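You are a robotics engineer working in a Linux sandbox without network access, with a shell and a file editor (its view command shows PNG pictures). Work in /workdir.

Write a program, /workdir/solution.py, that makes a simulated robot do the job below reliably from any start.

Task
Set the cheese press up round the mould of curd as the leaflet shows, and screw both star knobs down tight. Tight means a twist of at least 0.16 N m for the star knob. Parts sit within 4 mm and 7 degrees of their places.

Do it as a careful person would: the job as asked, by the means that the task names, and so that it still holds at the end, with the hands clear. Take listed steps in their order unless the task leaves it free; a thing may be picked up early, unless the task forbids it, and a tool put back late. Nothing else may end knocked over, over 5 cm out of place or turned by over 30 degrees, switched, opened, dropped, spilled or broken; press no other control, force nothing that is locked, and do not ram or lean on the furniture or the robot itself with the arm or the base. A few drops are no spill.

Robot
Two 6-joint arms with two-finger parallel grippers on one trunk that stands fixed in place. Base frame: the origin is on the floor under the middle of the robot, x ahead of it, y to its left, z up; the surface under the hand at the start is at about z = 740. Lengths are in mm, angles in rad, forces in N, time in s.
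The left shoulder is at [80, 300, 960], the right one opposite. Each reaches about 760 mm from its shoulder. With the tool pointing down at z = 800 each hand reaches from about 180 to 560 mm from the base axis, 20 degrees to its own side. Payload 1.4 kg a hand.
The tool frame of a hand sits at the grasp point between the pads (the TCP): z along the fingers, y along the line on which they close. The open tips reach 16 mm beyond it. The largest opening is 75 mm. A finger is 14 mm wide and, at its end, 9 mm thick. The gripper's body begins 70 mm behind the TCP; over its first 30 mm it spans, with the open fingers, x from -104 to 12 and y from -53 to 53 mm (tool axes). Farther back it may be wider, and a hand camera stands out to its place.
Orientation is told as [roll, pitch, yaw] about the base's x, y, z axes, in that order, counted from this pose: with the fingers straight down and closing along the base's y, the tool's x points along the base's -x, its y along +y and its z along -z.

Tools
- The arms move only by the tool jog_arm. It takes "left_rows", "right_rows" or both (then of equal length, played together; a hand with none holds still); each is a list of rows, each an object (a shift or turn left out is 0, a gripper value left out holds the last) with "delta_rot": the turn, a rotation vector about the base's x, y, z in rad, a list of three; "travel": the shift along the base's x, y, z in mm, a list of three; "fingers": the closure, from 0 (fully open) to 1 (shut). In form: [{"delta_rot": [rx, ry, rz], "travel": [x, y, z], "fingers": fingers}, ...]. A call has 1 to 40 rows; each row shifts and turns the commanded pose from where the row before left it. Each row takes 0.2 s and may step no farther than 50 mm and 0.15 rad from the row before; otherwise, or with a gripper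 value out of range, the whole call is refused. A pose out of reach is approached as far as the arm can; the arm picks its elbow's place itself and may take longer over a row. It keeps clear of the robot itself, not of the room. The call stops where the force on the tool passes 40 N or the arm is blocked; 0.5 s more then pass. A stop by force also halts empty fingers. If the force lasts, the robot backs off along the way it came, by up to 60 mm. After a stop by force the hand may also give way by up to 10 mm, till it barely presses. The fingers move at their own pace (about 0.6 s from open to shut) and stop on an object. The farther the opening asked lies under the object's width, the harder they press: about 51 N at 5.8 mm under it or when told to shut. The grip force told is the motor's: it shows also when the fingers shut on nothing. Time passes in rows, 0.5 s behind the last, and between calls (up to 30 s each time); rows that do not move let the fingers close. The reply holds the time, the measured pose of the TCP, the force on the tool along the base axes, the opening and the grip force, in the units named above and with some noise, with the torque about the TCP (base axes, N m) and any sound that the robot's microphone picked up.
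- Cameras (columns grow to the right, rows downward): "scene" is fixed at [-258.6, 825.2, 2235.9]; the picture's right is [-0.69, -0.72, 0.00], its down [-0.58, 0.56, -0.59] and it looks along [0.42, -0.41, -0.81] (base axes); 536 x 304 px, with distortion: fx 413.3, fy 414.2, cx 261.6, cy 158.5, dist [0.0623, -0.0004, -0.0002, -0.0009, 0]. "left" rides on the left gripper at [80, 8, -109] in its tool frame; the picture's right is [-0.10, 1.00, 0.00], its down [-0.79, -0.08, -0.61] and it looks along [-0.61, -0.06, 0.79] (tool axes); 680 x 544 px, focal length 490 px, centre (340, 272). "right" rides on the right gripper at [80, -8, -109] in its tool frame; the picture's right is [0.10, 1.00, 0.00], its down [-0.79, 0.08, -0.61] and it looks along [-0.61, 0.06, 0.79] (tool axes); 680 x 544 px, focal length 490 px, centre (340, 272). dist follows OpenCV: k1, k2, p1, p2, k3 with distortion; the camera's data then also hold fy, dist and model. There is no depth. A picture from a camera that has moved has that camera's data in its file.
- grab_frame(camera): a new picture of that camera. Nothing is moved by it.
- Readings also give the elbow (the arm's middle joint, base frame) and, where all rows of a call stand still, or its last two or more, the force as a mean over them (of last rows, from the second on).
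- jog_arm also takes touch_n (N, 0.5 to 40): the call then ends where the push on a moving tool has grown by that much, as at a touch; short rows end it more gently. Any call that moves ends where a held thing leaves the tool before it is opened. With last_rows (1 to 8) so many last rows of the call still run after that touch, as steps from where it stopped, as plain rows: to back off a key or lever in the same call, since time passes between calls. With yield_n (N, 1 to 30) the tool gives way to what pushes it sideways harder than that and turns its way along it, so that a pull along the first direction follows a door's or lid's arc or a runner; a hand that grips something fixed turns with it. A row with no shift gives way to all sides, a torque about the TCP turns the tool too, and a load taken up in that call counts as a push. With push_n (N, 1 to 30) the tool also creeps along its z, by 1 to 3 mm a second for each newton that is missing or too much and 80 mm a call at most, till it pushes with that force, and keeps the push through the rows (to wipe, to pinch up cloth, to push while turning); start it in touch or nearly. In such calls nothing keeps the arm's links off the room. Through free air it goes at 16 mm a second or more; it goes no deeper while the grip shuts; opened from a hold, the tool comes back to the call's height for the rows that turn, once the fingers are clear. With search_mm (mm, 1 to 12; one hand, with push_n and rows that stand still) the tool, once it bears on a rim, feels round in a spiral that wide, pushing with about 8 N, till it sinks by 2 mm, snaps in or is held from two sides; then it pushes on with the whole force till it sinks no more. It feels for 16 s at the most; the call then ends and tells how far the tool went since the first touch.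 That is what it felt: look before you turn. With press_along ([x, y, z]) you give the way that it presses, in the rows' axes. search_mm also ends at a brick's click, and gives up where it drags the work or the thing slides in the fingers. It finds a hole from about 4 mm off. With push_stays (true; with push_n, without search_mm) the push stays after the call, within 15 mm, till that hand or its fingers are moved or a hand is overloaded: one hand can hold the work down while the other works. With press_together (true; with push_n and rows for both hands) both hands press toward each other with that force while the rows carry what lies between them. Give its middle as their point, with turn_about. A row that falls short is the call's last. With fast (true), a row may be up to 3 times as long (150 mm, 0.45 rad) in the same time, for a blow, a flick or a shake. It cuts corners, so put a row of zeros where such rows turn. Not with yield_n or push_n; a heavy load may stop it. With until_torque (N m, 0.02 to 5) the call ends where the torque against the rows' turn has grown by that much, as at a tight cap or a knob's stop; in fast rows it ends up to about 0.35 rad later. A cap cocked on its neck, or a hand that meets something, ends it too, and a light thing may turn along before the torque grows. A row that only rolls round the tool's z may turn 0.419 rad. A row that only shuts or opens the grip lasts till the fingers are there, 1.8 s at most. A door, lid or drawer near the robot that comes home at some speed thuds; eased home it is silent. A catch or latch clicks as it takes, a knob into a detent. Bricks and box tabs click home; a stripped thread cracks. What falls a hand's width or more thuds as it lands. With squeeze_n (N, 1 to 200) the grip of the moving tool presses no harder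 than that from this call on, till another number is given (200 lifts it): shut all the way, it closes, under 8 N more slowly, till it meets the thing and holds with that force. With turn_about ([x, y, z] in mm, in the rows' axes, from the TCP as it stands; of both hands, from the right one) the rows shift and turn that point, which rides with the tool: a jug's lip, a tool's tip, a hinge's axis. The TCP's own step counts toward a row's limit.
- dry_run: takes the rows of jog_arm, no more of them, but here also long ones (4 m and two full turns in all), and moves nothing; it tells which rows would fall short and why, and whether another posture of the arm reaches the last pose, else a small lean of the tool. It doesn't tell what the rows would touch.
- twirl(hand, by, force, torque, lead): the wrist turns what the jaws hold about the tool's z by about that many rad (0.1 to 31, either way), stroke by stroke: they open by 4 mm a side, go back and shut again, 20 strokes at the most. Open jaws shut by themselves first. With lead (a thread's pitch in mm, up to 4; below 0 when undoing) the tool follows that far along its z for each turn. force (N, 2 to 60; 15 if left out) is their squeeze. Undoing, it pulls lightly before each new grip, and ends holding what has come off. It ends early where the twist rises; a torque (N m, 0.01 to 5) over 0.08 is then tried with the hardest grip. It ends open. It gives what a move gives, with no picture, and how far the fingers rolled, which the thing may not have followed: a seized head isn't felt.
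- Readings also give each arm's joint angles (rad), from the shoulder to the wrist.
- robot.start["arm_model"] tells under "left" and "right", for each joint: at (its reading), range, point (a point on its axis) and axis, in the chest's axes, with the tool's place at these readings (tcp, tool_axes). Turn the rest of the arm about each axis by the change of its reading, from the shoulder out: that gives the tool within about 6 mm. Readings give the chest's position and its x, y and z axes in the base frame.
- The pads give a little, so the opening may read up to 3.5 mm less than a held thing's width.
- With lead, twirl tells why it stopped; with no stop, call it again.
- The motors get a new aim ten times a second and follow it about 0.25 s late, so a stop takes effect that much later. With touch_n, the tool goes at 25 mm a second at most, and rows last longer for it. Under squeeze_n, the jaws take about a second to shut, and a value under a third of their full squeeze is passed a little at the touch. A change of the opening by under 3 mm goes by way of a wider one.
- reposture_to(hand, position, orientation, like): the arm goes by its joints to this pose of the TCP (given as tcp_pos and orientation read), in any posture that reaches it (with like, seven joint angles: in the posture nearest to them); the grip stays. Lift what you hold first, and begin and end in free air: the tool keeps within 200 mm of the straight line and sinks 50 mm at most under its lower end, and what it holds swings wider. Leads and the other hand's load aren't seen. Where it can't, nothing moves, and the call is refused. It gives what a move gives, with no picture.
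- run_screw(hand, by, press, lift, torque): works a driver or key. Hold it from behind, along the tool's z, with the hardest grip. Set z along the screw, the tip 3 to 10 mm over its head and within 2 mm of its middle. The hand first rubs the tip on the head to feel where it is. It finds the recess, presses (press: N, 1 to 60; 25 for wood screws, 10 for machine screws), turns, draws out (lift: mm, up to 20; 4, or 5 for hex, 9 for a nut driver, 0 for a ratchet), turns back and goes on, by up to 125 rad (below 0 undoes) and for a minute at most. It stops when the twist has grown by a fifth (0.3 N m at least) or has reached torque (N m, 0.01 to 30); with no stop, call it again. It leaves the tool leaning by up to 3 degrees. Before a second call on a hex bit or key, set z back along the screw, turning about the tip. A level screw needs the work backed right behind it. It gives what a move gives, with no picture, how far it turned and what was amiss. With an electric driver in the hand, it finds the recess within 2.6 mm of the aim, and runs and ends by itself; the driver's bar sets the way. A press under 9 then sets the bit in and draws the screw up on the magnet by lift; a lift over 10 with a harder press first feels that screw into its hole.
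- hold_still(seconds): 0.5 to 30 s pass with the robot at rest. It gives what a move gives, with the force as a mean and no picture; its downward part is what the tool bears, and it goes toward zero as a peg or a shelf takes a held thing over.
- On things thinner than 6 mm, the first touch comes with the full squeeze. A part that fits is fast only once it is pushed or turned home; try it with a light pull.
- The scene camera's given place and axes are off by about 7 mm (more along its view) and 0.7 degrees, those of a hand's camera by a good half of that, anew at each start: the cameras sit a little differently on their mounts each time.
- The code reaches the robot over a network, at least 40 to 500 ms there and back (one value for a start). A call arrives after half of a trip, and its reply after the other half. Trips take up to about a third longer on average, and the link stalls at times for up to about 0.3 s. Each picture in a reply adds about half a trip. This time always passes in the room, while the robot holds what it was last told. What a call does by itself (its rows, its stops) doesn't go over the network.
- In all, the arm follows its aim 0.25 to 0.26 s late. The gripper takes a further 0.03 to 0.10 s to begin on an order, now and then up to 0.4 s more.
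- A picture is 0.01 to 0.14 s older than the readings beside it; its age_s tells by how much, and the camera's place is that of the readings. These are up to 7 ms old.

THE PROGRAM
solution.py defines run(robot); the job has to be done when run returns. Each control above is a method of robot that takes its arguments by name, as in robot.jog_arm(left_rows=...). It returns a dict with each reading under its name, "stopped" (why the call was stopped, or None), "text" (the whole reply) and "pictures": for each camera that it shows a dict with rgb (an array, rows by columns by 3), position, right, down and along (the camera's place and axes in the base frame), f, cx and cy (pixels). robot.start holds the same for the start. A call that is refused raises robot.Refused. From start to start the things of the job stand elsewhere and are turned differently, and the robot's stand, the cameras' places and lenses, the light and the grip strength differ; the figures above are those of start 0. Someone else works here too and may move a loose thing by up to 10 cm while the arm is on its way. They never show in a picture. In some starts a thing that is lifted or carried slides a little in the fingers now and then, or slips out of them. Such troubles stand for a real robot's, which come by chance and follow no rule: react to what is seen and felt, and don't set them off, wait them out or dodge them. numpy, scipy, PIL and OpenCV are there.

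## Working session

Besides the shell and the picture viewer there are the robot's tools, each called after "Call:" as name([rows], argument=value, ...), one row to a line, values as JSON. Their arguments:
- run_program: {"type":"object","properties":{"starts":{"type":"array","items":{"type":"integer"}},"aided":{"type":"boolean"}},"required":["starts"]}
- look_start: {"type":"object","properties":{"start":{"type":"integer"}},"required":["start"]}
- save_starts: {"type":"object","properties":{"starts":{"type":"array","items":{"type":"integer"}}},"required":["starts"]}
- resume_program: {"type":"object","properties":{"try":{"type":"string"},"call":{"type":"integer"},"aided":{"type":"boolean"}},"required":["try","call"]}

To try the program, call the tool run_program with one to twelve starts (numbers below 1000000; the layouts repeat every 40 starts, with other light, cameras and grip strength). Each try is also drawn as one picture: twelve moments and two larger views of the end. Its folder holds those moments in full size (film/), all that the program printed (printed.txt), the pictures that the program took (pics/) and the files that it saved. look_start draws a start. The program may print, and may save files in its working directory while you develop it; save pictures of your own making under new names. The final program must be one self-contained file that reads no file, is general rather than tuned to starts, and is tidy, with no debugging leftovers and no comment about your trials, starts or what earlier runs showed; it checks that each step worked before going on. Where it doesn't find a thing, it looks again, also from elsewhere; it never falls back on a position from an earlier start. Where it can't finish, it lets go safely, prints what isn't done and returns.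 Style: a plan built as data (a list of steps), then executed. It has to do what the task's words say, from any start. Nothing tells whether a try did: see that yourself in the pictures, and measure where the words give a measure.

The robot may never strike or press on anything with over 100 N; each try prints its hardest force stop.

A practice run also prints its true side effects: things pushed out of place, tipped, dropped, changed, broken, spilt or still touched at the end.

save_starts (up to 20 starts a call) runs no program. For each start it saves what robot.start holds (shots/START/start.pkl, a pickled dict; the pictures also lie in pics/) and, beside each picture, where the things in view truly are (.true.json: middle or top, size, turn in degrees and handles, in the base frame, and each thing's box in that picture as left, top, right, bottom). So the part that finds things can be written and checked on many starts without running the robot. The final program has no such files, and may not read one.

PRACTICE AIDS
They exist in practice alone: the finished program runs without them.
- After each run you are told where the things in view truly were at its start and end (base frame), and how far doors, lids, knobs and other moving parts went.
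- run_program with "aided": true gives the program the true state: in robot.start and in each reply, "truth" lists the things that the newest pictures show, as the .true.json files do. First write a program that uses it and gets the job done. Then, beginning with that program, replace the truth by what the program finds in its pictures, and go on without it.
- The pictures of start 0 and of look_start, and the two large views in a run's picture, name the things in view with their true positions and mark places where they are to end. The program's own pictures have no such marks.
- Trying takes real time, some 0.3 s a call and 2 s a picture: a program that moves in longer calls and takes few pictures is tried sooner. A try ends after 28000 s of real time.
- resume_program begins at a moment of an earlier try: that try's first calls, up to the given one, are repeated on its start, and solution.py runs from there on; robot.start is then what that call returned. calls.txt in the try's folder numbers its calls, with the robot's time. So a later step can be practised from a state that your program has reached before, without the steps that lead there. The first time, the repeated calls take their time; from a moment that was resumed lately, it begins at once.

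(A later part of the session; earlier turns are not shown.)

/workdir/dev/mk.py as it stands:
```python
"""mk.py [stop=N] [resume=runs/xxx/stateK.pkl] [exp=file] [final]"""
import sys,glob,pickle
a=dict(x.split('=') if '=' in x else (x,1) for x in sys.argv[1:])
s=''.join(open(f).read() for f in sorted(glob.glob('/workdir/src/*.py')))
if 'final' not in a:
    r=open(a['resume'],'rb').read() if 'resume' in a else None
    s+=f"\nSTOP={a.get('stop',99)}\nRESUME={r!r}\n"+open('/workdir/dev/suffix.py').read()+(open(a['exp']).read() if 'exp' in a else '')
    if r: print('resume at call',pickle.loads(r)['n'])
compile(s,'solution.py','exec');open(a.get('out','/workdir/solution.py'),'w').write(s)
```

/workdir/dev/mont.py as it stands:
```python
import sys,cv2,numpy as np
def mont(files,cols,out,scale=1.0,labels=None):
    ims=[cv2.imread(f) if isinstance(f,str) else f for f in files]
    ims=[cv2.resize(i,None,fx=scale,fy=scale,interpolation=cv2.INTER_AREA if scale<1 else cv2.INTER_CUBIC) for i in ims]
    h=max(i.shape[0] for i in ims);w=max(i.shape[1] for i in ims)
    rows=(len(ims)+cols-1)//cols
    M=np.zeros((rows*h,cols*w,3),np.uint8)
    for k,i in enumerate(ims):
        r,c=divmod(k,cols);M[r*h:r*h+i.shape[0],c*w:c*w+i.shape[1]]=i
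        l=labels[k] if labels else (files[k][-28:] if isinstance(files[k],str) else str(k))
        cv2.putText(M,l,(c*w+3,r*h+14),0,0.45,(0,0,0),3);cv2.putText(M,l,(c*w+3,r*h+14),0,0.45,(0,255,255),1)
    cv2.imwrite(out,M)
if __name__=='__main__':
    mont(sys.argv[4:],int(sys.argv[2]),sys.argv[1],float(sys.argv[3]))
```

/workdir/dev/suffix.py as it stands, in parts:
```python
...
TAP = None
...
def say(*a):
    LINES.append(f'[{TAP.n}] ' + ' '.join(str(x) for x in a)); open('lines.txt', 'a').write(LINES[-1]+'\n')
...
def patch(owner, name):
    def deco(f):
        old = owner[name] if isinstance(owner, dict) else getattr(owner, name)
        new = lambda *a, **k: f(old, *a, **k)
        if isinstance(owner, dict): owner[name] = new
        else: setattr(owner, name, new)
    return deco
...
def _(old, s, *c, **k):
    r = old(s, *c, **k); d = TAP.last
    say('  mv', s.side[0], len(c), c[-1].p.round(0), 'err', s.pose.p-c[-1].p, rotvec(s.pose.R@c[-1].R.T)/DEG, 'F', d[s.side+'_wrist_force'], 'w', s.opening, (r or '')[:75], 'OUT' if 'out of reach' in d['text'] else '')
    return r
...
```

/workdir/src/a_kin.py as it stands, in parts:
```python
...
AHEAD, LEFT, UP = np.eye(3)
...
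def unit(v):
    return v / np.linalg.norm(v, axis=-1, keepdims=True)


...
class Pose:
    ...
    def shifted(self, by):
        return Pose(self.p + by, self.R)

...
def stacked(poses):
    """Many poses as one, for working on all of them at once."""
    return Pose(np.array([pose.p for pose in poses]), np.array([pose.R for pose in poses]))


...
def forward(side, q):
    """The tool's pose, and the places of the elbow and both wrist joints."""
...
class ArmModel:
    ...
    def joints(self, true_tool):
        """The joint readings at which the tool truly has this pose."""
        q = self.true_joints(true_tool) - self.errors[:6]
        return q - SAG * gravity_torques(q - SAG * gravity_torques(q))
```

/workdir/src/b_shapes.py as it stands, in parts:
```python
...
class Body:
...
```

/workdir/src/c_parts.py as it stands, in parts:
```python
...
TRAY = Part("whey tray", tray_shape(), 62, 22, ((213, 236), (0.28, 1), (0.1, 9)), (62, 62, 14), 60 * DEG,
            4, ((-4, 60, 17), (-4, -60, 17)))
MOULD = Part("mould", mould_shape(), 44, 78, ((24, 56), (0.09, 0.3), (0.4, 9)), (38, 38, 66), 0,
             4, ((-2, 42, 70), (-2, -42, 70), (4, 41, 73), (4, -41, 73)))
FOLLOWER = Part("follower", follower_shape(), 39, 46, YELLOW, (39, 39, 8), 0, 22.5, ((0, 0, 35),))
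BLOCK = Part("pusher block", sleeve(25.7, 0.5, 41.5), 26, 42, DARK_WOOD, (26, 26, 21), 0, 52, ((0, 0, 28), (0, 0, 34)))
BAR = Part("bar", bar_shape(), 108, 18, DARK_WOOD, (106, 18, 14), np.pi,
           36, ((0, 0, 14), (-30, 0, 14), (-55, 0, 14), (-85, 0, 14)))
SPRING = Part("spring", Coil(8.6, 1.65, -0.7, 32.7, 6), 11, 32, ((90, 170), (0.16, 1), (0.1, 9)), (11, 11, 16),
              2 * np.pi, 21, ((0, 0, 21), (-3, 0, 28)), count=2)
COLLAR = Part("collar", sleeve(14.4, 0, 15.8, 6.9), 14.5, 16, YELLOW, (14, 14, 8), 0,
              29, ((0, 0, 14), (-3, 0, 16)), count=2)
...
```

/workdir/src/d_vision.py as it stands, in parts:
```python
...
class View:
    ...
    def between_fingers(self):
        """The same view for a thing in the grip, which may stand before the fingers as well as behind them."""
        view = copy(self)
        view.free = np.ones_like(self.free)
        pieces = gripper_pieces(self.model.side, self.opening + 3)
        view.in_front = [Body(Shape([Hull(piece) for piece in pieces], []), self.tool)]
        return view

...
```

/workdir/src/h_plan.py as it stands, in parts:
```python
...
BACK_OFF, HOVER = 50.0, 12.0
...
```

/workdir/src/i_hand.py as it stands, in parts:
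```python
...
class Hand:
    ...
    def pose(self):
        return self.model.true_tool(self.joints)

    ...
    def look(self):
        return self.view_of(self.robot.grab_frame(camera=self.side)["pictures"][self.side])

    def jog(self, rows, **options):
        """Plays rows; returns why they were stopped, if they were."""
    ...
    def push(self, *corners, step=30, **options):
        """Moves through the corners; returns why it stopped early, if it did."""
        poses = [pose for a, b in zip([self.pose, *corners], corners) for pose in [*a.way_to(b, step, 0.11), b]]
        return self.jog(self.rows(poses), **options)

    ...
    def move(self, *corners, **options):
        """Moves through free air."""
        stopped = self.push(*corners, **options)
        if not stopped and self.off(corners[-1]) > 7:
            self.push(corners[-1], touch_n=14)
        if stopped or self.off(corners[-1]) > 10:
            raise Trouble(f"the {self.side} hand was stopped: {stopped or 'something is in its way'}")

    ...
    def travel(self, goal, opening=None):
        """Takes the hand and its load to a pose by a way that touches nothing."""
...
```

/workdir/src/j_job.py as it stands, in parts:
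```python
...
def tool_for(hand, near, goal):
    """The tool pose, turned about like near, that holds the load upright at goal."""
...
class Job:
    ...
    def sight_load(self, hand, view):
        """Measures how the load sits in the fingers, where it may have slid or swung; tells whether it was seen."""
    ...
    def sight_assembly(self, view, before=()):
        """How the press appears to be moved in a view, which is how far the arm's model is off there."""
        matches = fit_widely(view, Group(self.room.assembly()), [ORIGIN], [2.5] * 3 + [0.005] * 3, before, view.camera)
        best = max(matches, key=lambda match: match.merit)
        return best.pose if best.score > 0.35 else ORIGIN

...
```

```bash
cd /workdir; cat > dev/e_ins.py <<'E'

RNG = np.random.default_rng(5)
def line_up(s, hand, near, goal, rise, off):
    for height in (9, 6):
        view = hand.look().between_fingers(); s.sight_load(hand, view)
        load = Body(hand.load.part.shape, view.tool @ hand.held); g = s.sight_assembly(view, [load]) @ goal
        T = [t for t in TAP.last.get('truth') or [] if t['name'].split()[-1] == hand.load.part.name.split()[-1]]
        if T:
            c = min((np.array(t['centre'])-UP*hand.load.part.height/2 for t in T), key=lambda c: np.linalg.norm(c-goal.p))
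            say('  REL est', load.pose.p-g.p, 'true abs', c, 'goal', goal.p)
        tool = tool_for(hand, near, g).shifted(off)
        hand.move(tool.shifted(UP * (rise + height)))
    return tool
def down(hand):
    aims = forward(hand.side, hand.model.joints(stacked([hand.pose, hand.pose.shifted(-UP*20)])))[0]
    return unit(aims.p[1]-aims.p[0]).tolist()
def trials(s, hand, near, goal, rise, offs):
    for d in offs:
        a = RNG.uniform(0, 6.28); off = d*np.array([np.cos(a), np.sin(a), 0])
        hand.travel(tool_for(hand, near, goal).shifted(UP * (rise + HOVER)))
        tool = line_up(s, hand, near, goal, rise, off); t0 = TAP.last['t']; p0 = hand.pose.p-tool.p+off-UP*rise
        r = hand.jog([{}], push_n=3, press_along=down(hand)); d1 = TAP.last; p1 = hand.pose.p-tool.p+off-UP*rise
        say('TRIAL', hand.load.part.name, 'off', off, 'start', p0, 'after push', p1, 'rise', rise, 'F', d1[hand.side+'_wrist_force'], f"dt {d1['t']-t0:.1f}", r)
        if p1[2] > -min(8, rise-5):
            r = hand.jog([{}], push_n=6, press_along=down(hand), search_mm=6); d2 = TAP.last; p2 = hand.pose.p-tool.p+off-UP*rise
            say('SEARCH', 'after', p2, 'F', d2[hand.side+'_wrist_force'], f"dt {d2['t']-d1['t']:.1f}", r)
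        s.sight_load(hand, hand.look().between_fingers())
        up = hand.pose.shifted(UP*(tool.p[2]+rise+HOVER+3-hand.pose.p[2])); hand.push(up, step=8)
OFFS = {TRAY: (5,), MOULD: (5,), FOLLOWER: (0, 5), BLOCK: (0, 5), BAR: (0, 6), SPRING: (0, 4.5, 6), COLLAR: (0, 4.5, 6)}
@patch(Job, 'insert')
def _(old, s, hand, goal, rise, option):
    part = hand.load.part; offs = OFFS[part]
    if part.count == 1: OFFS[part] = ()
    trials(s, hand, option.tool, goal, rise, offs)
    return old(s, hand, goal, rise, option)
E
python dev/mk.py stop=9 exp=dev/e_ins.py
```

```text
(no output)
```

Call:
run_program(starts=[65,47], aided=true)

```text
start 65: the program ran to its end; ended at 1451 s after 637 calls; force stops 0; side effects: none; picture: runs/015_start65/film.png
truly, at the start (base frame, mm): whey tray middle [384.0, 251.0, 751.0], turned 92.0 degrees; curd mould middle [556.0, 201.0, 779.0], turned 79.0 degrees; press follower middle [555.0, 350.0, 763.0], turned -86.0 degrees; pusher block middle [372.0, 393.0, 761.0], turned 131.0 degrees; pressure bar middle [340.0, -46.0, 749.0], turned -87.0 degrees; press spring middle [463.0, -79.0, 756.0], turned -132.0 degrees; brass collar middle [340.0, -233.0, 748.0], turned 25.0 degrees; press spring middle [415.0, -278.0, 756.0], turned -8.0 degrees; brass collar middle [476.0, -298.0, 748.0], turned -151.0 degrees; star knob middle [402.0, -330.0, 754.0], turned 25.0 degrees; star knob middle [417.0, -217.0, 754.0], turned 33.0 degrees; cream spout middle [327.0, -520.0, 757.0], turned 100.0 degrees; press leaflet middle [636.0, -103.0, 873.0], turned -92.0 degrees; tap plug middle [393.0, -655.0, 799.0], turned 90.0 degrees; tap block middle [393.0, -655.0, 754.0], turned 90.0 degrees; separator leaflet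 middle [597.0, -630.0, 873.0], turned -90.0 degrees
truly, at the end (base frame, mm): whey tray middle [453.0, 47.0, 773.0], turned 35.0 degrees; curd mould middle [453.0, 48.0, 806.0], turned 112.0 degrees; press follower middle [454.0, 49.0, 842.0], turned -139.0 degrees; pusher block middle [454.0, 50.0, 852.0], turned 79.0 degrees; pressure bar middle [453.0, 45.0, 884.0], turned -90.0 degrees; press spring middle [454.0, -43.0, 900.0], turned 139.0 degrees; brass collar middle [453.0, 132.0, 942.0], turned 60.0 degrees; press spring middle [453.0, 133.0, 918.0], turned 83.0 degrees; brass collar middle [453.0, -43.0, 924.0], turned -151.0 degrees; star knob middle [402.0, -330.0, 754.0], turned 25.0 degrees; star knob middle [417.0, -217.0, 754.0], turned 33.0 degrees; press leaflet middle [636.0, -103.0, 873.0], turned -92.0 degrees; linen tray middle [288.0, 702.0, 758.0], turned -90.0 degrees
While trying to fit the bar: the right hand was stopped: something is in its way.
While trying to fit the bar: the bar is not where it was.
While trying to fit the spring on the left rod: the spring is not seen in its place.
While trying to fit the spring on the left rod: the spring is not seen in its place.
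While trying to fit the collar on the right rod: the right hand was stopped: something is in its way.
calls 637 cpu 253 troubles 5

start 47: the program ran to its end; ended at 1289 s after 558 calls; force stops 0; side effects: none; picture: runs/015_start47/film.png
truly, at the start (base frame, mm): whey tray middle [443.0, 111.0, 751.0], turned 113.0 degrees; curd mould middle [618.0, 105.0, 779.0], turned 16.0 degrees; press follower middle [504.0, 285.0, 763.0], turned 126.0 degrees; pusher block middle [390.0, 250.0, 761.0], turned 63.0 degrees; pressure bar middle [364.0, -162.0, 749.0], turned -80.0 degrees; press spring middle [504.0, -288.0, 756.0], turned 1.0 degrees; brass collar middle [520.0, -346.0, 748.0], turned -34.0 degrees; press spring middle [452.0, -352.0, 756.0], turned -24.0 degrees; brass collar middle [442.0, -302.0, 748.0], turned -124.0 degrees; star knob middle [453.0, -445.0, 754.0], turned 37.0 degrees; star knob middle [367.0, -351.0, 754.0], turned 39.0 degrees; linen tray middle [338.0, 552.0, 758.0], turned -90.0 degrees; press leaflet middle [694.0, -255.0, 873.0], turned -90.0 degrees; cream spout middle [377.0, -670.0, 757.0], turned 100.0 degrees
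truly, at the end (base frame, mm): whey tray middle [504.0, -105.0, 773.0], turned 95.0 degrees; curd mould middle [505.0, -106.0, 806.0], turned -16.0 degrees; press follower middle [505.0, -106.0, 842.0], turned 81.0 degrees; pusher block middle [506.0, -106.0, 852.0], turned 21.0 degrees; pressure bar middle [503.0, -104.0, 882.0], turned -90.0 degrees; press spring middle [503.0, -16.0, 907.0], turned 24.0 degrees; brass collar middle [503.0, -193.0, 931.0], turned -8.0 degrees; press spring middle [503.0, -193.0, 907.0], turned 21.0 degrees; brass collar middle [503.0, -17.0, 931.0], turned -90.0 degrees; star knob middle [453.0, -445.0, 754.0], turned 37.0 degrees; star knob middle [367.0, -351.0, 754.0], turned 39.0 degrees; press leaflet middle [694.0, -255.0, 873.0], turned -90.0 degrees; linen tray middle [338.0, 552.0, 758.0], turned -90.0 degrees
While trying to fit the bar: the bar is not where it was.
While trying to fit the bar: the left hand was stopped: something is in its way.
While trying to fit the collar on the left rod: the right hand was stopped: something is in its way.
While trying to fit the collar on the right rod: the collar is not where it was.
calls 558 cpu 207 troubles 4
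```

```bash
cd /workdir; for d in runs/015*; do echo $d; grep -E "TRIAL|SEARCH|TEXT|TROUBLE|STATE" $d/lines.txt | cut -c1-230; done
```

```text
runs/015_start47
[43] STATE 0
[62] TRIAL whey tray off [ 1.7 -4.7  0. ] start [ 1.9 -4.7  5.7] after push [ 1.3 -4.6  4.4] rise 14 F [-2.7, -1.5, 0.7] dt 1.0 None
[63]    TEXT the right tool went since the first touch: [-0.2, -2.9, 0.3]
[63] SEARCH after [  0.2  -6.1 -12.3] F [-0.2, 2.5, 8.6] dt 18.9 None
[78] STATE 1
[97] TRIAL mould off [ 1.8 -4.7  0. ] start [ 1.3 -4.   3. ] after push [ 1.5 -4.2  3.4] rise 18 F [3.0, -2.3, -3.7] dt 0.9 None
[98]    TEXT the left tool went since the first touch: [-2.4, 2.7, 0.3]
[98] SEARCH after [  0.3   0.7 -15.2] F [-0.1, -0.8, 4.4] dt 19.2 None
[112] STATE 2
[130] TRIAL follower off [-0. -0.  0.] start [-0.1  0.6  2.4] after push [-0.4  1.3 -0.2] rise 25 F [1.2, -2.4, -0.2] dt 0.9 None
[131]    TEXT the left tool went since the first touch: [0.7, -1.1, -0.3]
[131] SEARCH after [ -0.1  -4.6 -25.3] F [3.8, -2.4, 6.0] dt 20.6 None
[140] TRIAL follower off [-1.1  4.9  0. ] start [-0.3  4.7  5.7] after push [-0.1  4.5  5.3] rise 25 F [1.2, -2.1, -0.7] dt 1.1 None
[141]    TEXT the left tool went since the first touch: [-5.9, 3.7, -18.5]
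[141] SEARCH after [ -0.6   2.8 -19.8] F [1.4, -0.4, -1.0] dt 12.2 stopped in row 1 (left hand): it sank and bears again, or is held from two sides; the commanded pose is now the measured one
[156] STATE 3
[177] TRIAL pusher block off [0. 0. 0.] start [-0.3 -0.1  5.1] after push [0.3 0.1 3.5] rise 35 F [0.0, -0.1, 0.3] dt 1.0 None
[178]    TEXT the right tool went since the first touch: [-1.8, -1.2, 0.1]
[178] SEARCH after [  0.4  -1.  -33.9] F [2.1, 1.4, 5.7] dt 20.3 None
[187] TRIAL pusher block off [-3.7  3.3  0. ] start [-1.   1.   6.5] after push [-1.3  1.9  6.1] rise 35 F [2.4, 0.9, -0.4] dt 1.0 None
[188]    TEXT the right tool went since the first touch: [-1.3, 0.0, -0.7]
[188] SEARCH after [ -0.9   4.3 -35.3] F [0.0, -0.7, 7.4] dt 20.9 None
[201] STATE 4
[225] TROUBLE the bar is not where it was
[240] TRIAL bar off [-0.  0.  0.] start [0.4 0.4 6.9] after push [0.5 0.2 6.9] rise 79.0 F [-0.3, 1.1, -1.6] dt 1.0 None
[241] SEARCH after [  0.1   0.  -67.9] F [0.1, 0.2, -0.2] dt 12.7 None
[250] TRIAL bar off [5.8 1.7 0. ] start [6.9 2.1 0.9] after push [6.8 1.7 0.8] rise 79.0 F [1.9, 0.1, 0.3] dt 1.0 None
[251]    TEXT the left tool went since the first touch: [3.5, -3.3, 2.1]
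[251] SEARCH after [10.3 -5.9  0.3] F [2.7, 1.2, 8.7] dt 18.6 None
[255] TROUBLE the left hand was stopped: something is in its way
[283] STATE 5
[301] TRIAL spring off [0. 0. 0.] start [-1.   1.7  3.8] after push [-0.9  1.7  2.9] rise 61.0 F [2.6, 1.9, 1.1] dt 0.9 None
[302]    TEXT the right tool went since the first touch: [1.0, 0.7, -14.7]
[302] SEARCH after [  0.3   3.1 -66.3] F [-3.2, -3.1, 2.4] dt 17.2 None
[310] TRIAL spring off [ 4.5 -0.   0. ] start [ 5.4 -1.   6.5] after push [ 5.2 -0.3  4.6] rise 61.0 F [2.7, 1.6, 0.4] dt 1.0 None
[311]    TEXT the right tool went since the first touch: [6.3, 3.6, -48.0]
[311] SEARCH after [ 12.7   6.5 -48.7] F [2.7, 1.4, 1.0] dt 12.9 None
[320] TRIAL spring off [-3.5 -4.9  0. ] start [-3.1 -5.2  9.5] after push [-2.3 -5.   8.8] rise 61.0 F [3.8, 2.9, 1.0] dt 1.0 None
[321] SEARCH after [  1.3  -0.1 -61.4] F [1.2, 1.2, 0.9] dt 12.7 None
[334] STATE 6
[352] TRIAL spring off [0. 0. 0.] start [ 0.2 -0.3  4.7] after push [-0.8 -0.4  3.7] rise 61.0 F [-2.7, -1.7, -2.6] dt 0.9 None
[353] SEARCH after [  1.8   0.4 -65.8] F [0.9, -0.7, 3.0] dt 12.8 None
[361] TRIAL spring off [-4.1  1.8  0. ] start [-3.9  2.5  3.9] after push [-3.9  2.9  3.3] rise 61.0 F [1.7, 0.6, 0.8] dt 0.9 None
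[362]    TEXT the right tool went since the first touch: [-0.3, -2.1, -0.1]
[362] SEARCH after [-4.5 -2.3 -4.1] F [1.4, 1.6, 7.1] dt 18.2 None
[371] TRIAL spring off [ 5.9 -1.   0. ] start [8.1 0.6 6.4] after push [8.  0.6 4.3] rise 61.0 F [0.6, 1.1, -0.2] dt 0.9 None
[372]    TEXT the right tool went since the first touch: [9.2, 2.8, -63.7]
[372] SEARCH after [ 16.6   5.2 -65.7] F [2.5, 0.2, 4.4] dt 12.5 None
[385] STATE 7
[403] TRIAL collar off [ 0. -0.  0.] start [ 0.1 -0.3  5.3] after push [-0.7 -0.6  1.6] rise 29.0 F [2.5, 1.2, 0.2] dt 1.0 None
[404]    TEXT the right tool went since the first touch: [-2.1, -0.2, -0.7]
[404] SEARCH after [ -2.9   0.7 -34.8] F [1.5, -0.9, 8.0] dt 19.9 None
[413] TRIAL collar off [ 2.5 -3.7  0. ] start [ 3.2 -4.7  6.2] after push [ 3.5 -4.6  5.3] rise 29.0 F [5.7, 4.3, 2.1] dt 1.0 None
[414]    TEXT the right tool went since the first touch: [11.3, 11.5, -31.4]
[414] SEARCH after [ 17.3  11.5 -28.3] F [-0.1, -0.9, -0.6] dt 16.3 stopped in row 1 (right hand): it sank and bears again, or is held from two sides; the commanded pose is now the measured one
[422] TRIAL collar off [-4.7  3.8  0. ] start [-4.2  4.4  9.9] after push [-4.1  4.7  9.4] rise 29.0 F [1.0, -0.3, 1.3] dt 1.0 None
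[423]    TEXT the right tool went since the first touch: [-2.0, -0.9, -0.3]
[423] SEARCH after [ -6.9   4.1 -33. ] F [6.3, -2.3, 3.6] dt 20.3 None
[427] TROUBLE the right hand was stopped: something is in its way
[454] TRIAL collar off [-0.  0.  0.] start [-1.6 -0.5  9.8] after push [-0.6 -0.8  9.7] rise 29.0 F [0.4, 0.7, -0.6] dt 0.9 None
[455]    TEXT the right tool went since the first touch: [-2.3, 0.4, -0.5]
[455] SEARCH after [ -5.7   4.  -34. ] F [5.5, -2.6, 5.0] dt 20.1 None
[464] TRIAL collar off [-2. -4.  0.] start [-0.6 -3.9  7.2] after push [-0.8 -3.6  6.3] rise 29.0 F [2.0, 1.8, 0.5] dt 0.9 None
[465]    TEXT the right tool went since the first touch: [-1.9, -0.3, 0.0]
[465] SEARCH after [ -3.4  -2.5 -33.2] F [5.6, 4.2, 3.8] dt 20.6 None
[474] TRIAL collar off [5.6 2.2 0. ] start [5.3 2.5 6. ] after push [5.2 3.4 5.1] rise 29.0 F [-3.9, -3.2, -1.6] dt 1.0 None
[475]    TEXT the right tool went since the first touch: [3.1, 5.7, -32.4]
[475] SEARCH after [ 14.5  13.2 -30.9] F [-0.1, 0.6, -0.3] dt 8.4 stopped in row 1 (right hand): it sank and bears again, or is held from two sides; the commanded pose is now the measured one
[487] STATE 8
[493] TROUBLE the collar is not where it was
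[515] TRIAL collar off [-0. -0.  0.] start [-0.5 -0.7  3.1] after push [-1.1 -0.9  1.3] rise 29.0 F [1.8, 1.1, 0.4] dt 1.0 None
[516]    TEXT the right tool went since the first touch: [0.0, -1.0, -3.1]
[516] SEARCH after [  0.8  -3.6 -34.2] F [0.0, 1.0, 7.2] dt 20.1 None
[525] TRIAL collar off [-0.6  4.5  0. ] start [0.6 5.  7.4] after push [0.2 5.7 4.7] rise 29.0 F [1.3, 0.1, -0.2] dt 1.0 None
[526]    TEXT the right tool went since the first touch: [-0.7, -1.5, 0.9]
[526] SEARCH after [-0.4  1.3 -0.1] F [1.6, 1.4, 6.7] dt 17.9 None
[535] TRIAL collar off [ 4.4 -4.1  0. ] start [ 3.4 -4.7  1.9] after push [ 4.2 -4.7  1.6] rise 29.0 F [7.3, 1.2, 1.3] dt 1.0 None
[536]    TEXT the right tool went since the first touch: [-2.3, -2.6, -0.6]
[536] SEARCH after [ 0.4 -8.4 -1.1] F [6.2, 2.1, 6.6] dt 17.7 None
[558] STATE 9
runs/015_start65
[41] STATE 0
[59] TRIAL whey tray off [ 1.7 -4.7  0. ] start [ 1.  -5.4  5.2] after push [ 0.7 -5.7  4.9] rise 14 F [0.0, 1.9, -0.1] dt 0.8 None
[60]    TEXT the left tool went since the first touch: [-3.1, 4.3, -7.2]
[60] SEARCH after [ -2.2  -1.1 -11.5] F [0.3, -0.7, -1.0] dt 4.9 stopped in row 1 (left hand): it sank and bears again, or is held from two sides; the commanded pose is now the measured one
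[72] STATE 1
[92] TRIAL mould off [ 1.8 -4.7  0. ] start [ 2.1 -6.4  7.5] after push [ 2.3 -6.3  7.1] rise 18 F [-0.5, -0.4, -1.9] dt 0.9 None
[93]    TEXT the left tool went since the first touch: [-3.8, 2.8, -5.0]
[93] SEARCH after [  2.7  -7.1 -17.9] F [0.4, -0.5, 5.1] dt 19.0 None
[105] STATE 2
[123] TRIAL follower off [-0. -0.  0.] start [ 0.4 -0.3  3.6] after push [ 0.8 -0.3  3.4] rise 25 F [0.9, 0.2, 0.4] dt 1.0 None
[124]    TEXT the left tool went since the first touch: [1.4, -0.5, 0.7]
[124] SEARCH after [  1.1  -1.  -25. ] F [-1.4, 2.7, 8.2] dt 19.5 None
[133] TRIAL follower off [-1.1  4.9  0. ] start [-0.3  5.4  7.3] after push [0.1 5.  7.4] rise 25 F [0.8, -0.7, -0.8] dt 1.0 None
[134]    TEXT the left tool went since the first touch: [-8.6, 1.8, -21.7]
[134] SEARCH after [ -4.7   5.1 -18.4] F [-0.2, 0.3, -0.4] dt 11.6 stopped in row 1 (left hand): it sank and bears again, or is held from two sides; the commanded pose is now the measured one
[146] STATE 3
[164] TRIAL pusher block off [0. 0. 0.] start [-0.8  1.1  1.1] after push [-0.3  1.2  0.7] rise 35 F [5.0, -3.1, 0.3] dt 0.8 None
[165]    TEXT the left tool went since the first touch: [1.1, -1.7, -0.9]
[165] SEARCH after [ -0.5  -3.3 -36.7] F [0.9, 1.7, 9.9] dt 20.0 None
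[174] TRIAL pusher block off [-3.7  3.3  0. ] start [-3.3  2.9  6.7] after push [-3.2  2.7  6.4] rise 35 F [1.0, -1.7, 0.5] dt 0.9 None
[175]    TEXT the left tool went since the first touch: [0.3, 1.5, -38.7]
[175] SEARCH after [ -2.4   3.2 -33.1] F [0.5, -0.3, -0.4] dt 6.8 stopped in row 1 (left hand): it sank and bears again, or is held from two sides; the commanded pose is now the measured one
[189] STATE 4
[206] TRIAL bar off [-0.  0.  0.] start [0.5 0.  7.7] after push [0.7 0.1 7.1] rise 79.0 F [0.4, 0.6, -0.1] dt 0.9 None
[207] SEARCH after [ -0.1   0.3 -71.8] F [-0.9, 0.2, -1.2] dt 12.7 None
[215] TRIAL bar off [5.8 1.7 0. ] start [6.2 2.1 7.2] after push [6.6 2.3 5.7] rise 79.0 F [0.5, -0.1, 0.0] dt 0.9 None
[216]    TEXT the right tool went since the first touch: [4.6, -11.2, -0.2]
[216] SEARCH after [ 12.5 -11.2  -3.1] F [1.8, 0.2, 8.2] dt 13.0 None
[220] TROUBLE the right hand was stopped: something is in its way
[232] TROUBLE the bar is not where it was
[260] STATE 5
[280] TRIAL spring off [0. 0. 0.] start [-1.4  0.4  6.9] after push [-1.4  0.3  4.6] rise 61.0 F [1.8, 2.5, 0.5] dt 0.9 None
[281] SEARCH after [ -0.8  -0.1 -67.6] F [0.6, -0.3, 0.9] dt 12.7 None
[289] TRIAL spring off [ 4.5 -0.   0. ] start [3.3 0.  1.6] after push [3.9 0.6 1. ] rise 61.0 F [1.5, 1.8, 0.6] dt 0.9 None
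[290]    TEXT the right tool went since the first touch: [-2.1, 5.3, -34.7]
[290] SEARCH after [ 10.9   7.7 -59.2] F [0.1, 1.6, 2.0] dt 12.7 None
[298] TRIAL spring off [-3.5 -4.9  0. ] start [-3.5 -4.   7.8] after push [-3.4 -4.   5.9] rise 61.0 F [1.5, 2.0, -0.1] dt 0.9 None
[299] SEARCH after [ -1.3  -1.8 -65.2] F [0.4, 0.5, 1.1] dt 12.7 None
[311]    TEXT heard: thud
[314] TROUBLE the spring is not seen in its place
[333] TRIAL spring off [0. 0. 0.] start [0.3 0.  3.4] after push [ 1.  -0.8  4.1] rise 61.0 F [6.7, 7.7, 2.1] dt 0.9 None
[334] SEARCH after [  7.2  10.2 -54.6] F [1.5, 2.3, 1.4] dt 12.7 None
[343] TRIAL spring off [-4.1  1.8  0. ] start [-3.7  2.   6.3] after push [-3.5  1.8  5. ] rise 61.0 F [1.2, 1.3, -0.4] dt 0.9 None
[344] SEARCH after [  4.7  13.3 -48.4] F [2.9, 2.1, 1.0] dt 12.7 None
[353] TRIAL spring off [ 5.9 -1.   0. ] start [ 6.3 -0.7  7.2] after push [ 7.  -0.8  4. ] rise 61.0 F [6.4, 6.7, 2.2] dt 1.1 None
[354]    TEXT the right tool went since the first touch: [-2.1, 6.1, -30.7]
[354] SEARCH after [ 11.7   7.7 -59. ] F [1.9, 1.1, 1.4] dt 12.9 None
[365]    TEXT heard: thud
[368] TROUBLE the spring is not seen in its place
[399] TRIAL spring off [ 0. -0.  0.] start [-0.6  0.7  4.7] after push [-0.2  0.7  3.6] rise 61.0 F [2.3, -0.3, 0.2] dt 0.8 None
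[400]    TEXT the left tool went since the first touch: [0.1, 0.0, -0.5]
[400] SEARCH after [  1.3   0.1 -66.6] F [0.0, 0.7, 3.2] dt 21.9 None
[408] TRIAL spring off [ 2.5 -3.7  0. ] start [ 2.7 -4.1  7.6] after push [ 2.2 -4.   5.6] rise 61.0 F [-1.2, 0.1, 1.0] dt 0.9 None
[409]    TEXT the left tool went since the first touch: [2.7, -0.7, 0.8]
[409] SEARCH after [ 3.6 -6.3 -3.2] F [2.4, 2.2, 10.0] dt 18.1 None
[418] TRIAL spring off [-4.7  3.8  0. ] start [-4.8  3.9  6.4] after push [-4.4  3.6  5.9] rise 61.0 F [0.5, 0.2, -0.5] dt 0.9 None
[419]    TEXT the left tool went since the first touch: [4.7, -4.0, -64.3]
[419] SEARCH after [  0.8   0.2 -66.2] F [1.3, -1.1, 3.4] dt 11.3 None
[431] STATE 6
[450] TRIAL spring off [-0.  0.  0.] start [0.1 0.3 4.3] after push [0.7 0.2 3.4] rise 61.0 F [1.8, -2.1, 2.2] dt 0.8 None
[451]    TEXT the left tool went since the first touch: [-0.2, 0.2, -2.6]
[451] SEARCH after [  2.2  -2.  -66.4] F [0.5, -0.8, 2.7] dt 20.7 None
[459] TRIAL spring off [-2. -4.  0.] start [-2.8 -4.5  5.1] after push [-2.8 -4.7  4.6] rise 61.0 F [1.2, 0.3, 1.2] dt 0.9 None
[460]    TEXT the left tool went since the first touch: [8.7, -7.3, -49.7]
[460] SEARCH after [ 10.5 -11.2 -53.4] F [1.4, -3.9, 1.4] dt 24.7 None
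[469] TRIAL spring off [5.6 2.2 0. ] start [5.4 0.8 5.6] after push [5.4 0.7 5.4] rise 61.0 F [-0.5, -0.4, 0.4] dt 0.8 None
[470]    TEXT the left tool went since the first touch: [10.7, -3.1, -21.2]
[470] SEARCH after [ 18.7  -5.3 -23. ] F [0.7, 0.1, 0.0] dt 18.2 stopped in row 1 (left hand): it sank and bears again, or is held from two sides; the commanded pose is now the measured one
[483] STATE 7
[502] TRIAL collar off [-0. -0.  0.] start [-0.5  0.2  7.4] after push [ 0.3 -0.3  7.2] rise 29.0 F [-0.9, 0.2, 0.1] dt 0.9 None
[503]    TEXT the left tool went since the first touch: [-1.5, 0.0, -29.4]
[503] SEARCH after [ -2.1  -1.3 -30.7] F [0.1, 0.8, -0.3] dt 11.0 stopped in row 1 (left hand): it sank and bears again, or is held from two sides; the commanded pose is now the measured one
[511] TRIAL collar off [-0.6  4.5  0. ] start [-0.3  4.4  9.1] after push [-0.8  4.9  7.6] rise 29.0 F [-0.2, 0.7, 0.0] dt 0.9 None
[512]    TEXT the left tool went since the first touch: [-3.2, -3.5, -3.6]
[512] SEARCH after [-0.1  0.8 -5. ] F [-1.1, -0.3, -0.9] dt 10.5 stopped in row 1 (left hand): it sank and bears again, or is held from two sides; the commanded pose is now the measured one
[520] TRIAL collar off [ 4.4 -4.1  0. ] start [ 5.2 -4.2  6.7] after push [ 5.2 -3.5  5.4] rise 29.0 F [1.5, -1.0, 1.9] dt 0.9 None
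[521]    TEXT the left tool went since the first touch: [4.7, -5.2, -28.6]
[521] SEARCH after [ 17.4 -12.2 -28.9] F [-0.2, -0.1, -0.1] dt 9.9 stopped in row 1 (left hand): it sank and bears again, or is held from two sides; the commanded pose is now the measured one
[534] STATE 8
[553] TRIAL collar off [0. 0. 0.] start [ 0.3 -0.1  6. ] after push [ 0.2 -0.1  4.4] rise 29.0 F [3.8, 3.5, 1.4] dt 0.9 None
[554]    TEXT the right tool went since the first touch: [0.9, -0.3, 0.5]
[554] SEARCH after [ 2.  -2.5 -4.2] F [-1.6, 2.0, 8.9] dt 18.7 None
[563] TRIAL collar off [-1.9 -4.1  0. ] start [-2.2 -3.3  5.9] after push [-2.  -3.1  5.3] rise 29.0 F [2.1, 1.3, -0.1] dt 0.9 None
[564]    TEXT the right tool went since the first touch: [0.7, -0.5, -2.4]
[564] SEARCH after [  0.8  -4.6 -36. ] F [-2.2, 2.5, 9.0] dt 20.7 None
[573] TRIAL collar off [ 4.1 -4.4  0. ] start [ 4.1 -5.1  2.6] after push [ 4.2 -4.7  1.4] rise 29.0 F [2.2, 2.3, -0.1] dt 0.9 None
[574]    TEXT the right tool went since the first touch: [-0.1, -1.3, 0.0]
[574] SEARCH after [ 4.1 -6.2 -2.7] F [-6.7, -1.7, 11.0] dt 18.1 None
[578] TROUBLE the right hand was stopped: something is in its way
[602] TRIAL collar off [0. 0. 0.] start [ 0.3 -0.5  6.6] after push [ 0.  -0.1  4.5] rise 29.0 F [9.2, 4.5, 2.5] dt 0.9 None
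[603]    TEXT the right tool went since the first touch: [0.3, -1.1, -1.4]
[603] SEARCH after [  1.5  -4.5 -35.5] F [1.0, 2.5, 7.7] dt 21.1 None
[612] TRIAL collar off [ 3.6 -2.8  0. ] start [ 2.9 -3.   3.9] after push [ 3.3 -2.7  2.3] rise 29.0 F [3.0, 2.2, -0.4] dt 0.9 None
[613]    TEXT the right tool went since the first touch: [0.0, -0.6, -0.9]
[613] SEARCH after [  3.5  -3.  -35.1] F [-2.4, 3.6, 8.0] dt 20.1 None
[622] TRIAL collar off [ 4.2 -4.3  0. ] start [ 3.7 -3.7  4.6] after push [ 4.1 -4.   4. ] rise 29.0 F [8.3, 6.2, 2.5] dt 1.0 None
[623]    TEXT the right tool went since the first touch: [0.2, -1.0, 0.1]
[623] SEARCH after [ 3.8 -6.2 -1.8] F [-2.4, 1.1, 7.0] dt 18.3 None
[637] STATE 9
```

```bash
cd /workdir; awk '/STATE 5/,/STATE 6/' runs/015_start65/lines.txt | grep -vE "  mv|open" | cut -c1-200 | head -90
```

```text
[260] STATE 5
[263]  scan 1s spri(465,-78)~3
[263] plan spring [464.7 -78.3 739.7] y-135.0 l0.0 right tilt 47 cost 3.8 yaw -265>40 direct 1s
[266]  match spring [464.6 -78.9 740.5] y-45.1 l0.0 shift [-0.1 -0.6  0.8] sc 0.81 fill 0.76 n85
[268]  match spring [464.4 -78.8 738.8] y45.2 l0.0 shift [-0.2  0.  -1.7] sc 0.75 fill 0.67 n90
[273]  load shift [-0.   0.3  0.5] turn [-0.1 -0.1  0.1] sc 0.65 fill 0.60 n97 est-true [ 1.  -0.4 -0.9]
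[276]  load shift [ 0.3  0.  -0.4] turn [ 0.   0.7 -0. ] sc 0.74 fill 0.59 n102 est-true [ 0.6 -0.  -0.8]
[276]  assembly [ 1.3 -0.5  0. ] 0.69 n46
[276]   REL est [-1.2 -0.4 67.2] true abs [453. 133. 959.] goal [453.5 133.9 891. ]
[278]  load shift [ 0.1 -0.  -0.1] turn [-0.   0.3  0. ] sc 0.72 fill 0.59 n103 est-true [ 1.7 -0.4 -1.1]
[278]  assembly [ 2.1 -1.1  0.2] 0.67 n42
[278]   REL est [-2.   1.8 69.6] true abs [452. 135. 962.] goal [453.5 133.9 891. ]
[280] TRIAL spring off [0. 0. 0.] start [-1.4  0.4  6.9] after push [-1.4  0.3  4.6] rise 61.0 F [1.8, 2.5, 0.5] dt 0.9 None
[281] SEARCH after [ -0.8  -0.1 -67.6] F [0.6, -0.3, 0.9] dt 12.7 None
[282]  load shift [ 0.8  0.1 -0.7] turn [ 0.   0.4 -0. ] sc 0.72 fill 0.60 n80 est-true [ 0.5 -1.7 -1.4]
[285]  load shift [-0.4 -0.   0.3] turn [-0.1  0.   0.1] sc 0.69 fill 0.57 n107 est-true [ 0.8 -0.2 -1.7]
[285]  assembly [ 1.2 -0.6  0. ] 0.65 n36
[285]   REL est [ 0.1  0.5 77.2] true abs [454. 134. 970.] goal [453.5 133.9 891. ]
[287]  load shift [-0.  -0.   0.1] turn [-0.   0.2  0. ] sc 0.68 fill 0.58 n109 est-true [ 2.3 -1.8 -0.6]
[287]  assembly [ 3.1 -1.9  0.1] 0.68 n39
[287]   REL est [ 1.7  2.2 72.2] true abs [456. 136. 964.] goal [453.5 133.9 891. ]
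[289] TRIAL spring off [ 4.5 -0.   0. ] start [3.3 0.  1.6] after push [3.9 0.6 1. ] rise 61.0 F [1.5, 1.8, 0.6] dt 0.9 None
[290]    TEXT the right tool went since the first touch: [-2.1, 5.3, -34.7]
[290] SEARCH after [ 10.9   7.7 -59.2] F [0.1, 1.6, 2.0] dt 12.7 None
[291]  load shift [-0.2 -0.   0.4] turn [ 0.1 -0.3 -0.1] sc 0.72 fill 0.52 n56 est-true [ 2.2 -0.7 -2.6]
[294]  load shift [-0.   0.  -0.2] turn [-0.1  0.2  0.1] sc 0.68 fill 0.58 n106 est-true [ 0.5 -0.7 -0.9]
[294]  assembly [ 1.6 -0.8  0.3] 0.63 n40
[294]   REL est [-6.6  1.3 73.8] true abs [448. 135. 966.] goal [453.5 133.9 891. ]
[296]  load shift [-0.  0.  0.] turn [-0.  -0.1  0.1] sc 0.68 fill 0.58 n109 est-true [ 1.7 -2.  -1.5]
[296]  assembly [ 2.4 -1.8 -1.2] 0.76 n45
[296]   REL est [-7.2 -3.  70.7] true abs [447. 131. 962.] goal [453.5 133.9 891. ]
[298] TRIAL spring off [-3.5 -4.9  0. ] start [-3.5 -4.   7.8] after push [-3.4 -4.   5.9] rise 61.0 F [1.5, 2.0, -0.1] dt 0.9 None
[299] SEARCH after [ -1.3  -1.8 -65.2] F [0.4, 0.5, 1.1] dt 12.7 None
[300]  load shift [ 0.5  0.1 -0.4] turn [ 0.   0.2 -0. ] sc 0.73 fill 0.59 n85 est-true [ 1.7 -1.3 -2.2]
[304]  load shift [-0.3 -0.1  0.2] turn [-0.  -0.1  0. ] sc 0.69 fill 0.57 n109 est-true [ 0.4 -0.6 -0.9]
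[304]  assembly [ 1.  -0.2  0.1] 0.69 n43
[306]  load shift [-0.1  0.   0.2] turn [-0. -0.  0.] sc 0.70 fill 0.59 n105 est-true [ 0.6 -0.5 -1. ]
[306]  assembly [ 1.6 -0.9 -0.3] 0.68 n47
[310] lower spring left 9.2 of 61.0
[311]    TEXT heard: thud
[314]  assembly [ 1.5 -2.4 -4. ] 0.52 n134
[314] placed spring was [ 10.6 100.7 160.7] y0.2 l4.6 seen None sc 0.17 fill 0.00 n66 REJECTED
[314] TROUBLE the spring is not seen in its place
[318]  scan 2s knob(417,-216)~3 coll(478,-298)~2 spri(415,-277)~2 knob(402,-330)~2
[318] plan spring [ 415.4 -277.1  740.5] y-0.0 l0.0 right tilt 47 cost 1.9 yaw -70>40 direct 3s
[321]  match spring [ 415.  -277.6  741.5] y134.9 l0.0 shift [-0.5 -0.5  1. ] sc 0.76 fill 0.83 n75
[323]  match spring [ 414.7 -276.5  740.1] y-89.9 l0.0 shift [-0.2  1.1 -1.4] sc 0.67 fill 0.72 n77
[327]  load shift [ 0.4 -0.  -0.4] turn [-0.   0.3  0. ] sc 0.71 fill 0.74 n98 est-true [-0.8  2.4  0.7]
[329]  load shift [ 0.7  0.3 -0.8] turn [-0.2  0.6  0.2] sc 0.68 fill 0.66 n98 est-true [-0.9 -0.5 -0.4]
[329]  assembly [ 1.  -0.4 -0. ] 0.70 n36
[329]   REL est [-1.4 -2.  75.6] true abs [454. 132. 967.] goal [453.5 133.9 891. ]
[331]  load shift [ 0.4  0.1 -0.3] turn [-0.1  0.7  0.1] sc 0.69 fill 0.66 n105 est-true [-0.4 -1.7  0.1]
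[331]  assembly [ 1.1 -0.5 -0. ] 0.70 n42
[331]   REL est [-1.  -0.1 66.1] true abs [454. 135. 957.] goal [453.5 133.9 891. ]
[333] TRIAL spring off [0. 0. 0.] start [0.3 0.  3.4] after push [ 1.  -0.8  4.1] rise 61.0 F [6.7, 7.7, 2.1] dt 0.9 None
[334] SEARCH after [  7.2  10.2 -54.6] F [1.5, 2.3, 1.4] dt 12.7 None
[335]  load shift [0. 0. 0.] turn [0. 0. 0.] sc 0.75 fill 0.25 n86 REJECTED est-true [ 1.6 -1.5 -1. ]
[339]  load shift [0.1 0.1 0.2] turn [-0.   0.9  0. ] sc 0.69 fill 0.66 n105 est-true [-0.1 -1.8 -0. ]
[339]  assembly [ 1.6 -1.1  0. ] 0.61 n34
[339]   REL est [-1.2 -0.6 76. ] true abs [454. 134. 967.] goal [453.5 133.9 891. ]
[341]  load shift [-0.1  0.   0.1] turn [-0.   0.2  0. ] sc 0.68 fill 0.66 n108 est-true [-0.  -0.7 -0.1]
[341]  assembly [ 0.8 -0.8 -1.3] 0.70 n40
[341]   REL est [-2.3  0.2 69.2] true abs [452. 134. 959.] goal [453.5 133.9 891. ]
[343] TRIAL spring off [-4.1  1.8  0. ] start [-3.7  2.   6.3] after push [-3.5  1.8  5. ] rise 61.0 F [1.2, 1.3, -0.4] dt 0.9 None
[344] SEARCH after [  4.7  13.3 -48.4] F [2.9, 2.1, 1.0] dt 12.7 None
[345]  load shift [-0.2 -0.1  1.9] turn [68.2 -0.5 58.7] sc 0.74 fill 0.27 n80 est-true [ 2.4  0.8 -1.7]
[349]  load shift [0.3 0.2 0.2] turn [-0.1 -0.2  0.1] sc 0.71 fill 0.63 n105 est-true [ 1.7 -2.3 -1.3]
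[349]  assembly [ 2.8 -1.9 -0.1] 0.64 n42
[349]   REL est [-4.7  0.8 67.8] true abs [450. 135. 960.] goal [453.5 133.9 891. ]
[351]  load shift [-0.  0.  0.] turn [-0. -0.  0.] sc 0.71 fill 0.65 n104 est-true [ 1.6 -1.3 -1.8]
[351]  assembly [ 2.5 -1.7 -0.3] 0.72 n36
[351]   REL est [ 6.6 -1.4 72.5] true abs [461. 132. 965.] goal [453.5 133.9 891. ]
[353] TRIAL spring off [ 5.9 -1.   0. ] start [ 6.3 -0.7  7.2] after push [ 7.  -0.8  4. ] rise 61.0 F [6.4, 6.7, 2.2] dt 1.1 None
[354]    TEXT the right tool went since the first touch: [-2.1, 6.1, -30.7]
[354] SEARCH after [ 11.7   7.7 -59. ] F [1.9, 1.1, 1.4] dt 12.9 None
[355]  load shift [-0.4 -0.1  0.8] turn [ 0.  -0.2 -0. ] sc 0.68 fill 0.49 n58 est-true [ 2.   0.2 -2.9]
[358]  load shift [ 0.1  0.  -0.3] turn [-0.1  0.1  0.1] sc 0.69 fill 0.62 n102 est-true [ 0.9 -0.5 -1.2]
[358]  assembly [ 1.1 -0.4  0.3] 0.70 n44
[360]  load shift [ 0.1  0.  -0.2] turn [-0.1 -0.   0.1] sc 0.69 fill 0.62 n105 est-true [ 0.4 -0.7 -1.6]
[360]  assembly [ 1.6 -0.9  0. ] 0.64 n37
[364] lower spring left 9.1 of 61.0
[365]    TEXT heard: thud
[368]  assembly [ 0.4 -2.  -4.1] 0.49 n132
[368] placed spring was [ 11.3 101.2 161. ] y-59.5 l5.0 seen None sc 0.11 fill 0.00 n65 REJECTED
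[368] TROUBLE the spring is not seen in its place
[372]  scan 0s knob(418,-217)~3
[374]  scan 0s 
[376]  scan 1s knob(417,-216)~3 coll(340,-233)~3
[378]  scan 0s 
[382]  scan 1s +spri(408,422)~3 +spri(467,332)~4
```

```bash
cd /workdir; cat dev/ovs.py dev/ov.py; python dev/ovs.py 480 015_start65:276_assembly,278_assembly,329_assembly,331_assembly,395_assembly,397_assembly
```

```text
"""ovs.py size run:glob ..."""
import sys,glob,os,cv2;sys.path.insert(0,'/workdir/dev')
from mont import mont
S=int(sys.argv[1]);F=[];N=[]
for a in sys.argv[2:]:
    r,ns=a.split(':');d=sorted(glob.glob(f'/workdir/runs/{r}*'))[-1]
    for n in ns.split(','):
        k,_,t=n.partition('_')
        for f in sorted(glob.glob(f'{d}/ov/{int(k):03d}_{t}*')): F.append(f);N.append(d.split('start')[-1]+' '+os.path.basename(f)[:-4])
I=[cv2.imread(f) for f in F]
I=[cv2.resize(i,None,fx=S/i.shape[1],fy=S/i.shape[1],interpolation=cv2.INTER_AREA if S<i.shape[1] else cv2.INTER_CUBIC) for i in I]
mont(I,min(len(I),1560//S),'/workdir/dev/m1.png',1,N);print(len(F))
import sys,glob;sys.path.insert(0,'/workdir/dev')
from mont import mont
import os,re
d=sys.argv[1];d=d if '/' in d else sorted(glob.glob(f'/workdir/runs/{d}*'))[-1]
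lo,hi=(int(sys.argv[3]),int(sys.argv[4])) if len(sys.argv)>4 else (0,9999)
F=[f for f in sorted(glob.glob(d+'/ov/*.png')) if re.search(sys.argv[2],os.path.basename(f)) and lo<=int(os.path.basename(f).split('_')[0])<=hi]
import cv2
I=[cv2.imread(f) for f in F];S=int(sys.argv[5]) if len(sys.argv)>5 else 380
I=[cv2.resize(i,None,fx=S/i.shape[1],fy=S/i.shape[1],interpolation=cv2.INTER_AREA if S<i.shape[1] else cv2.INTER_CUBIC) for i in I]
mont(I,min(len(I),1560//S),'/workdir/dev/m1.png',1,[os.path.basename(f)[:-4] for f in F]);print(len(F))
6
```

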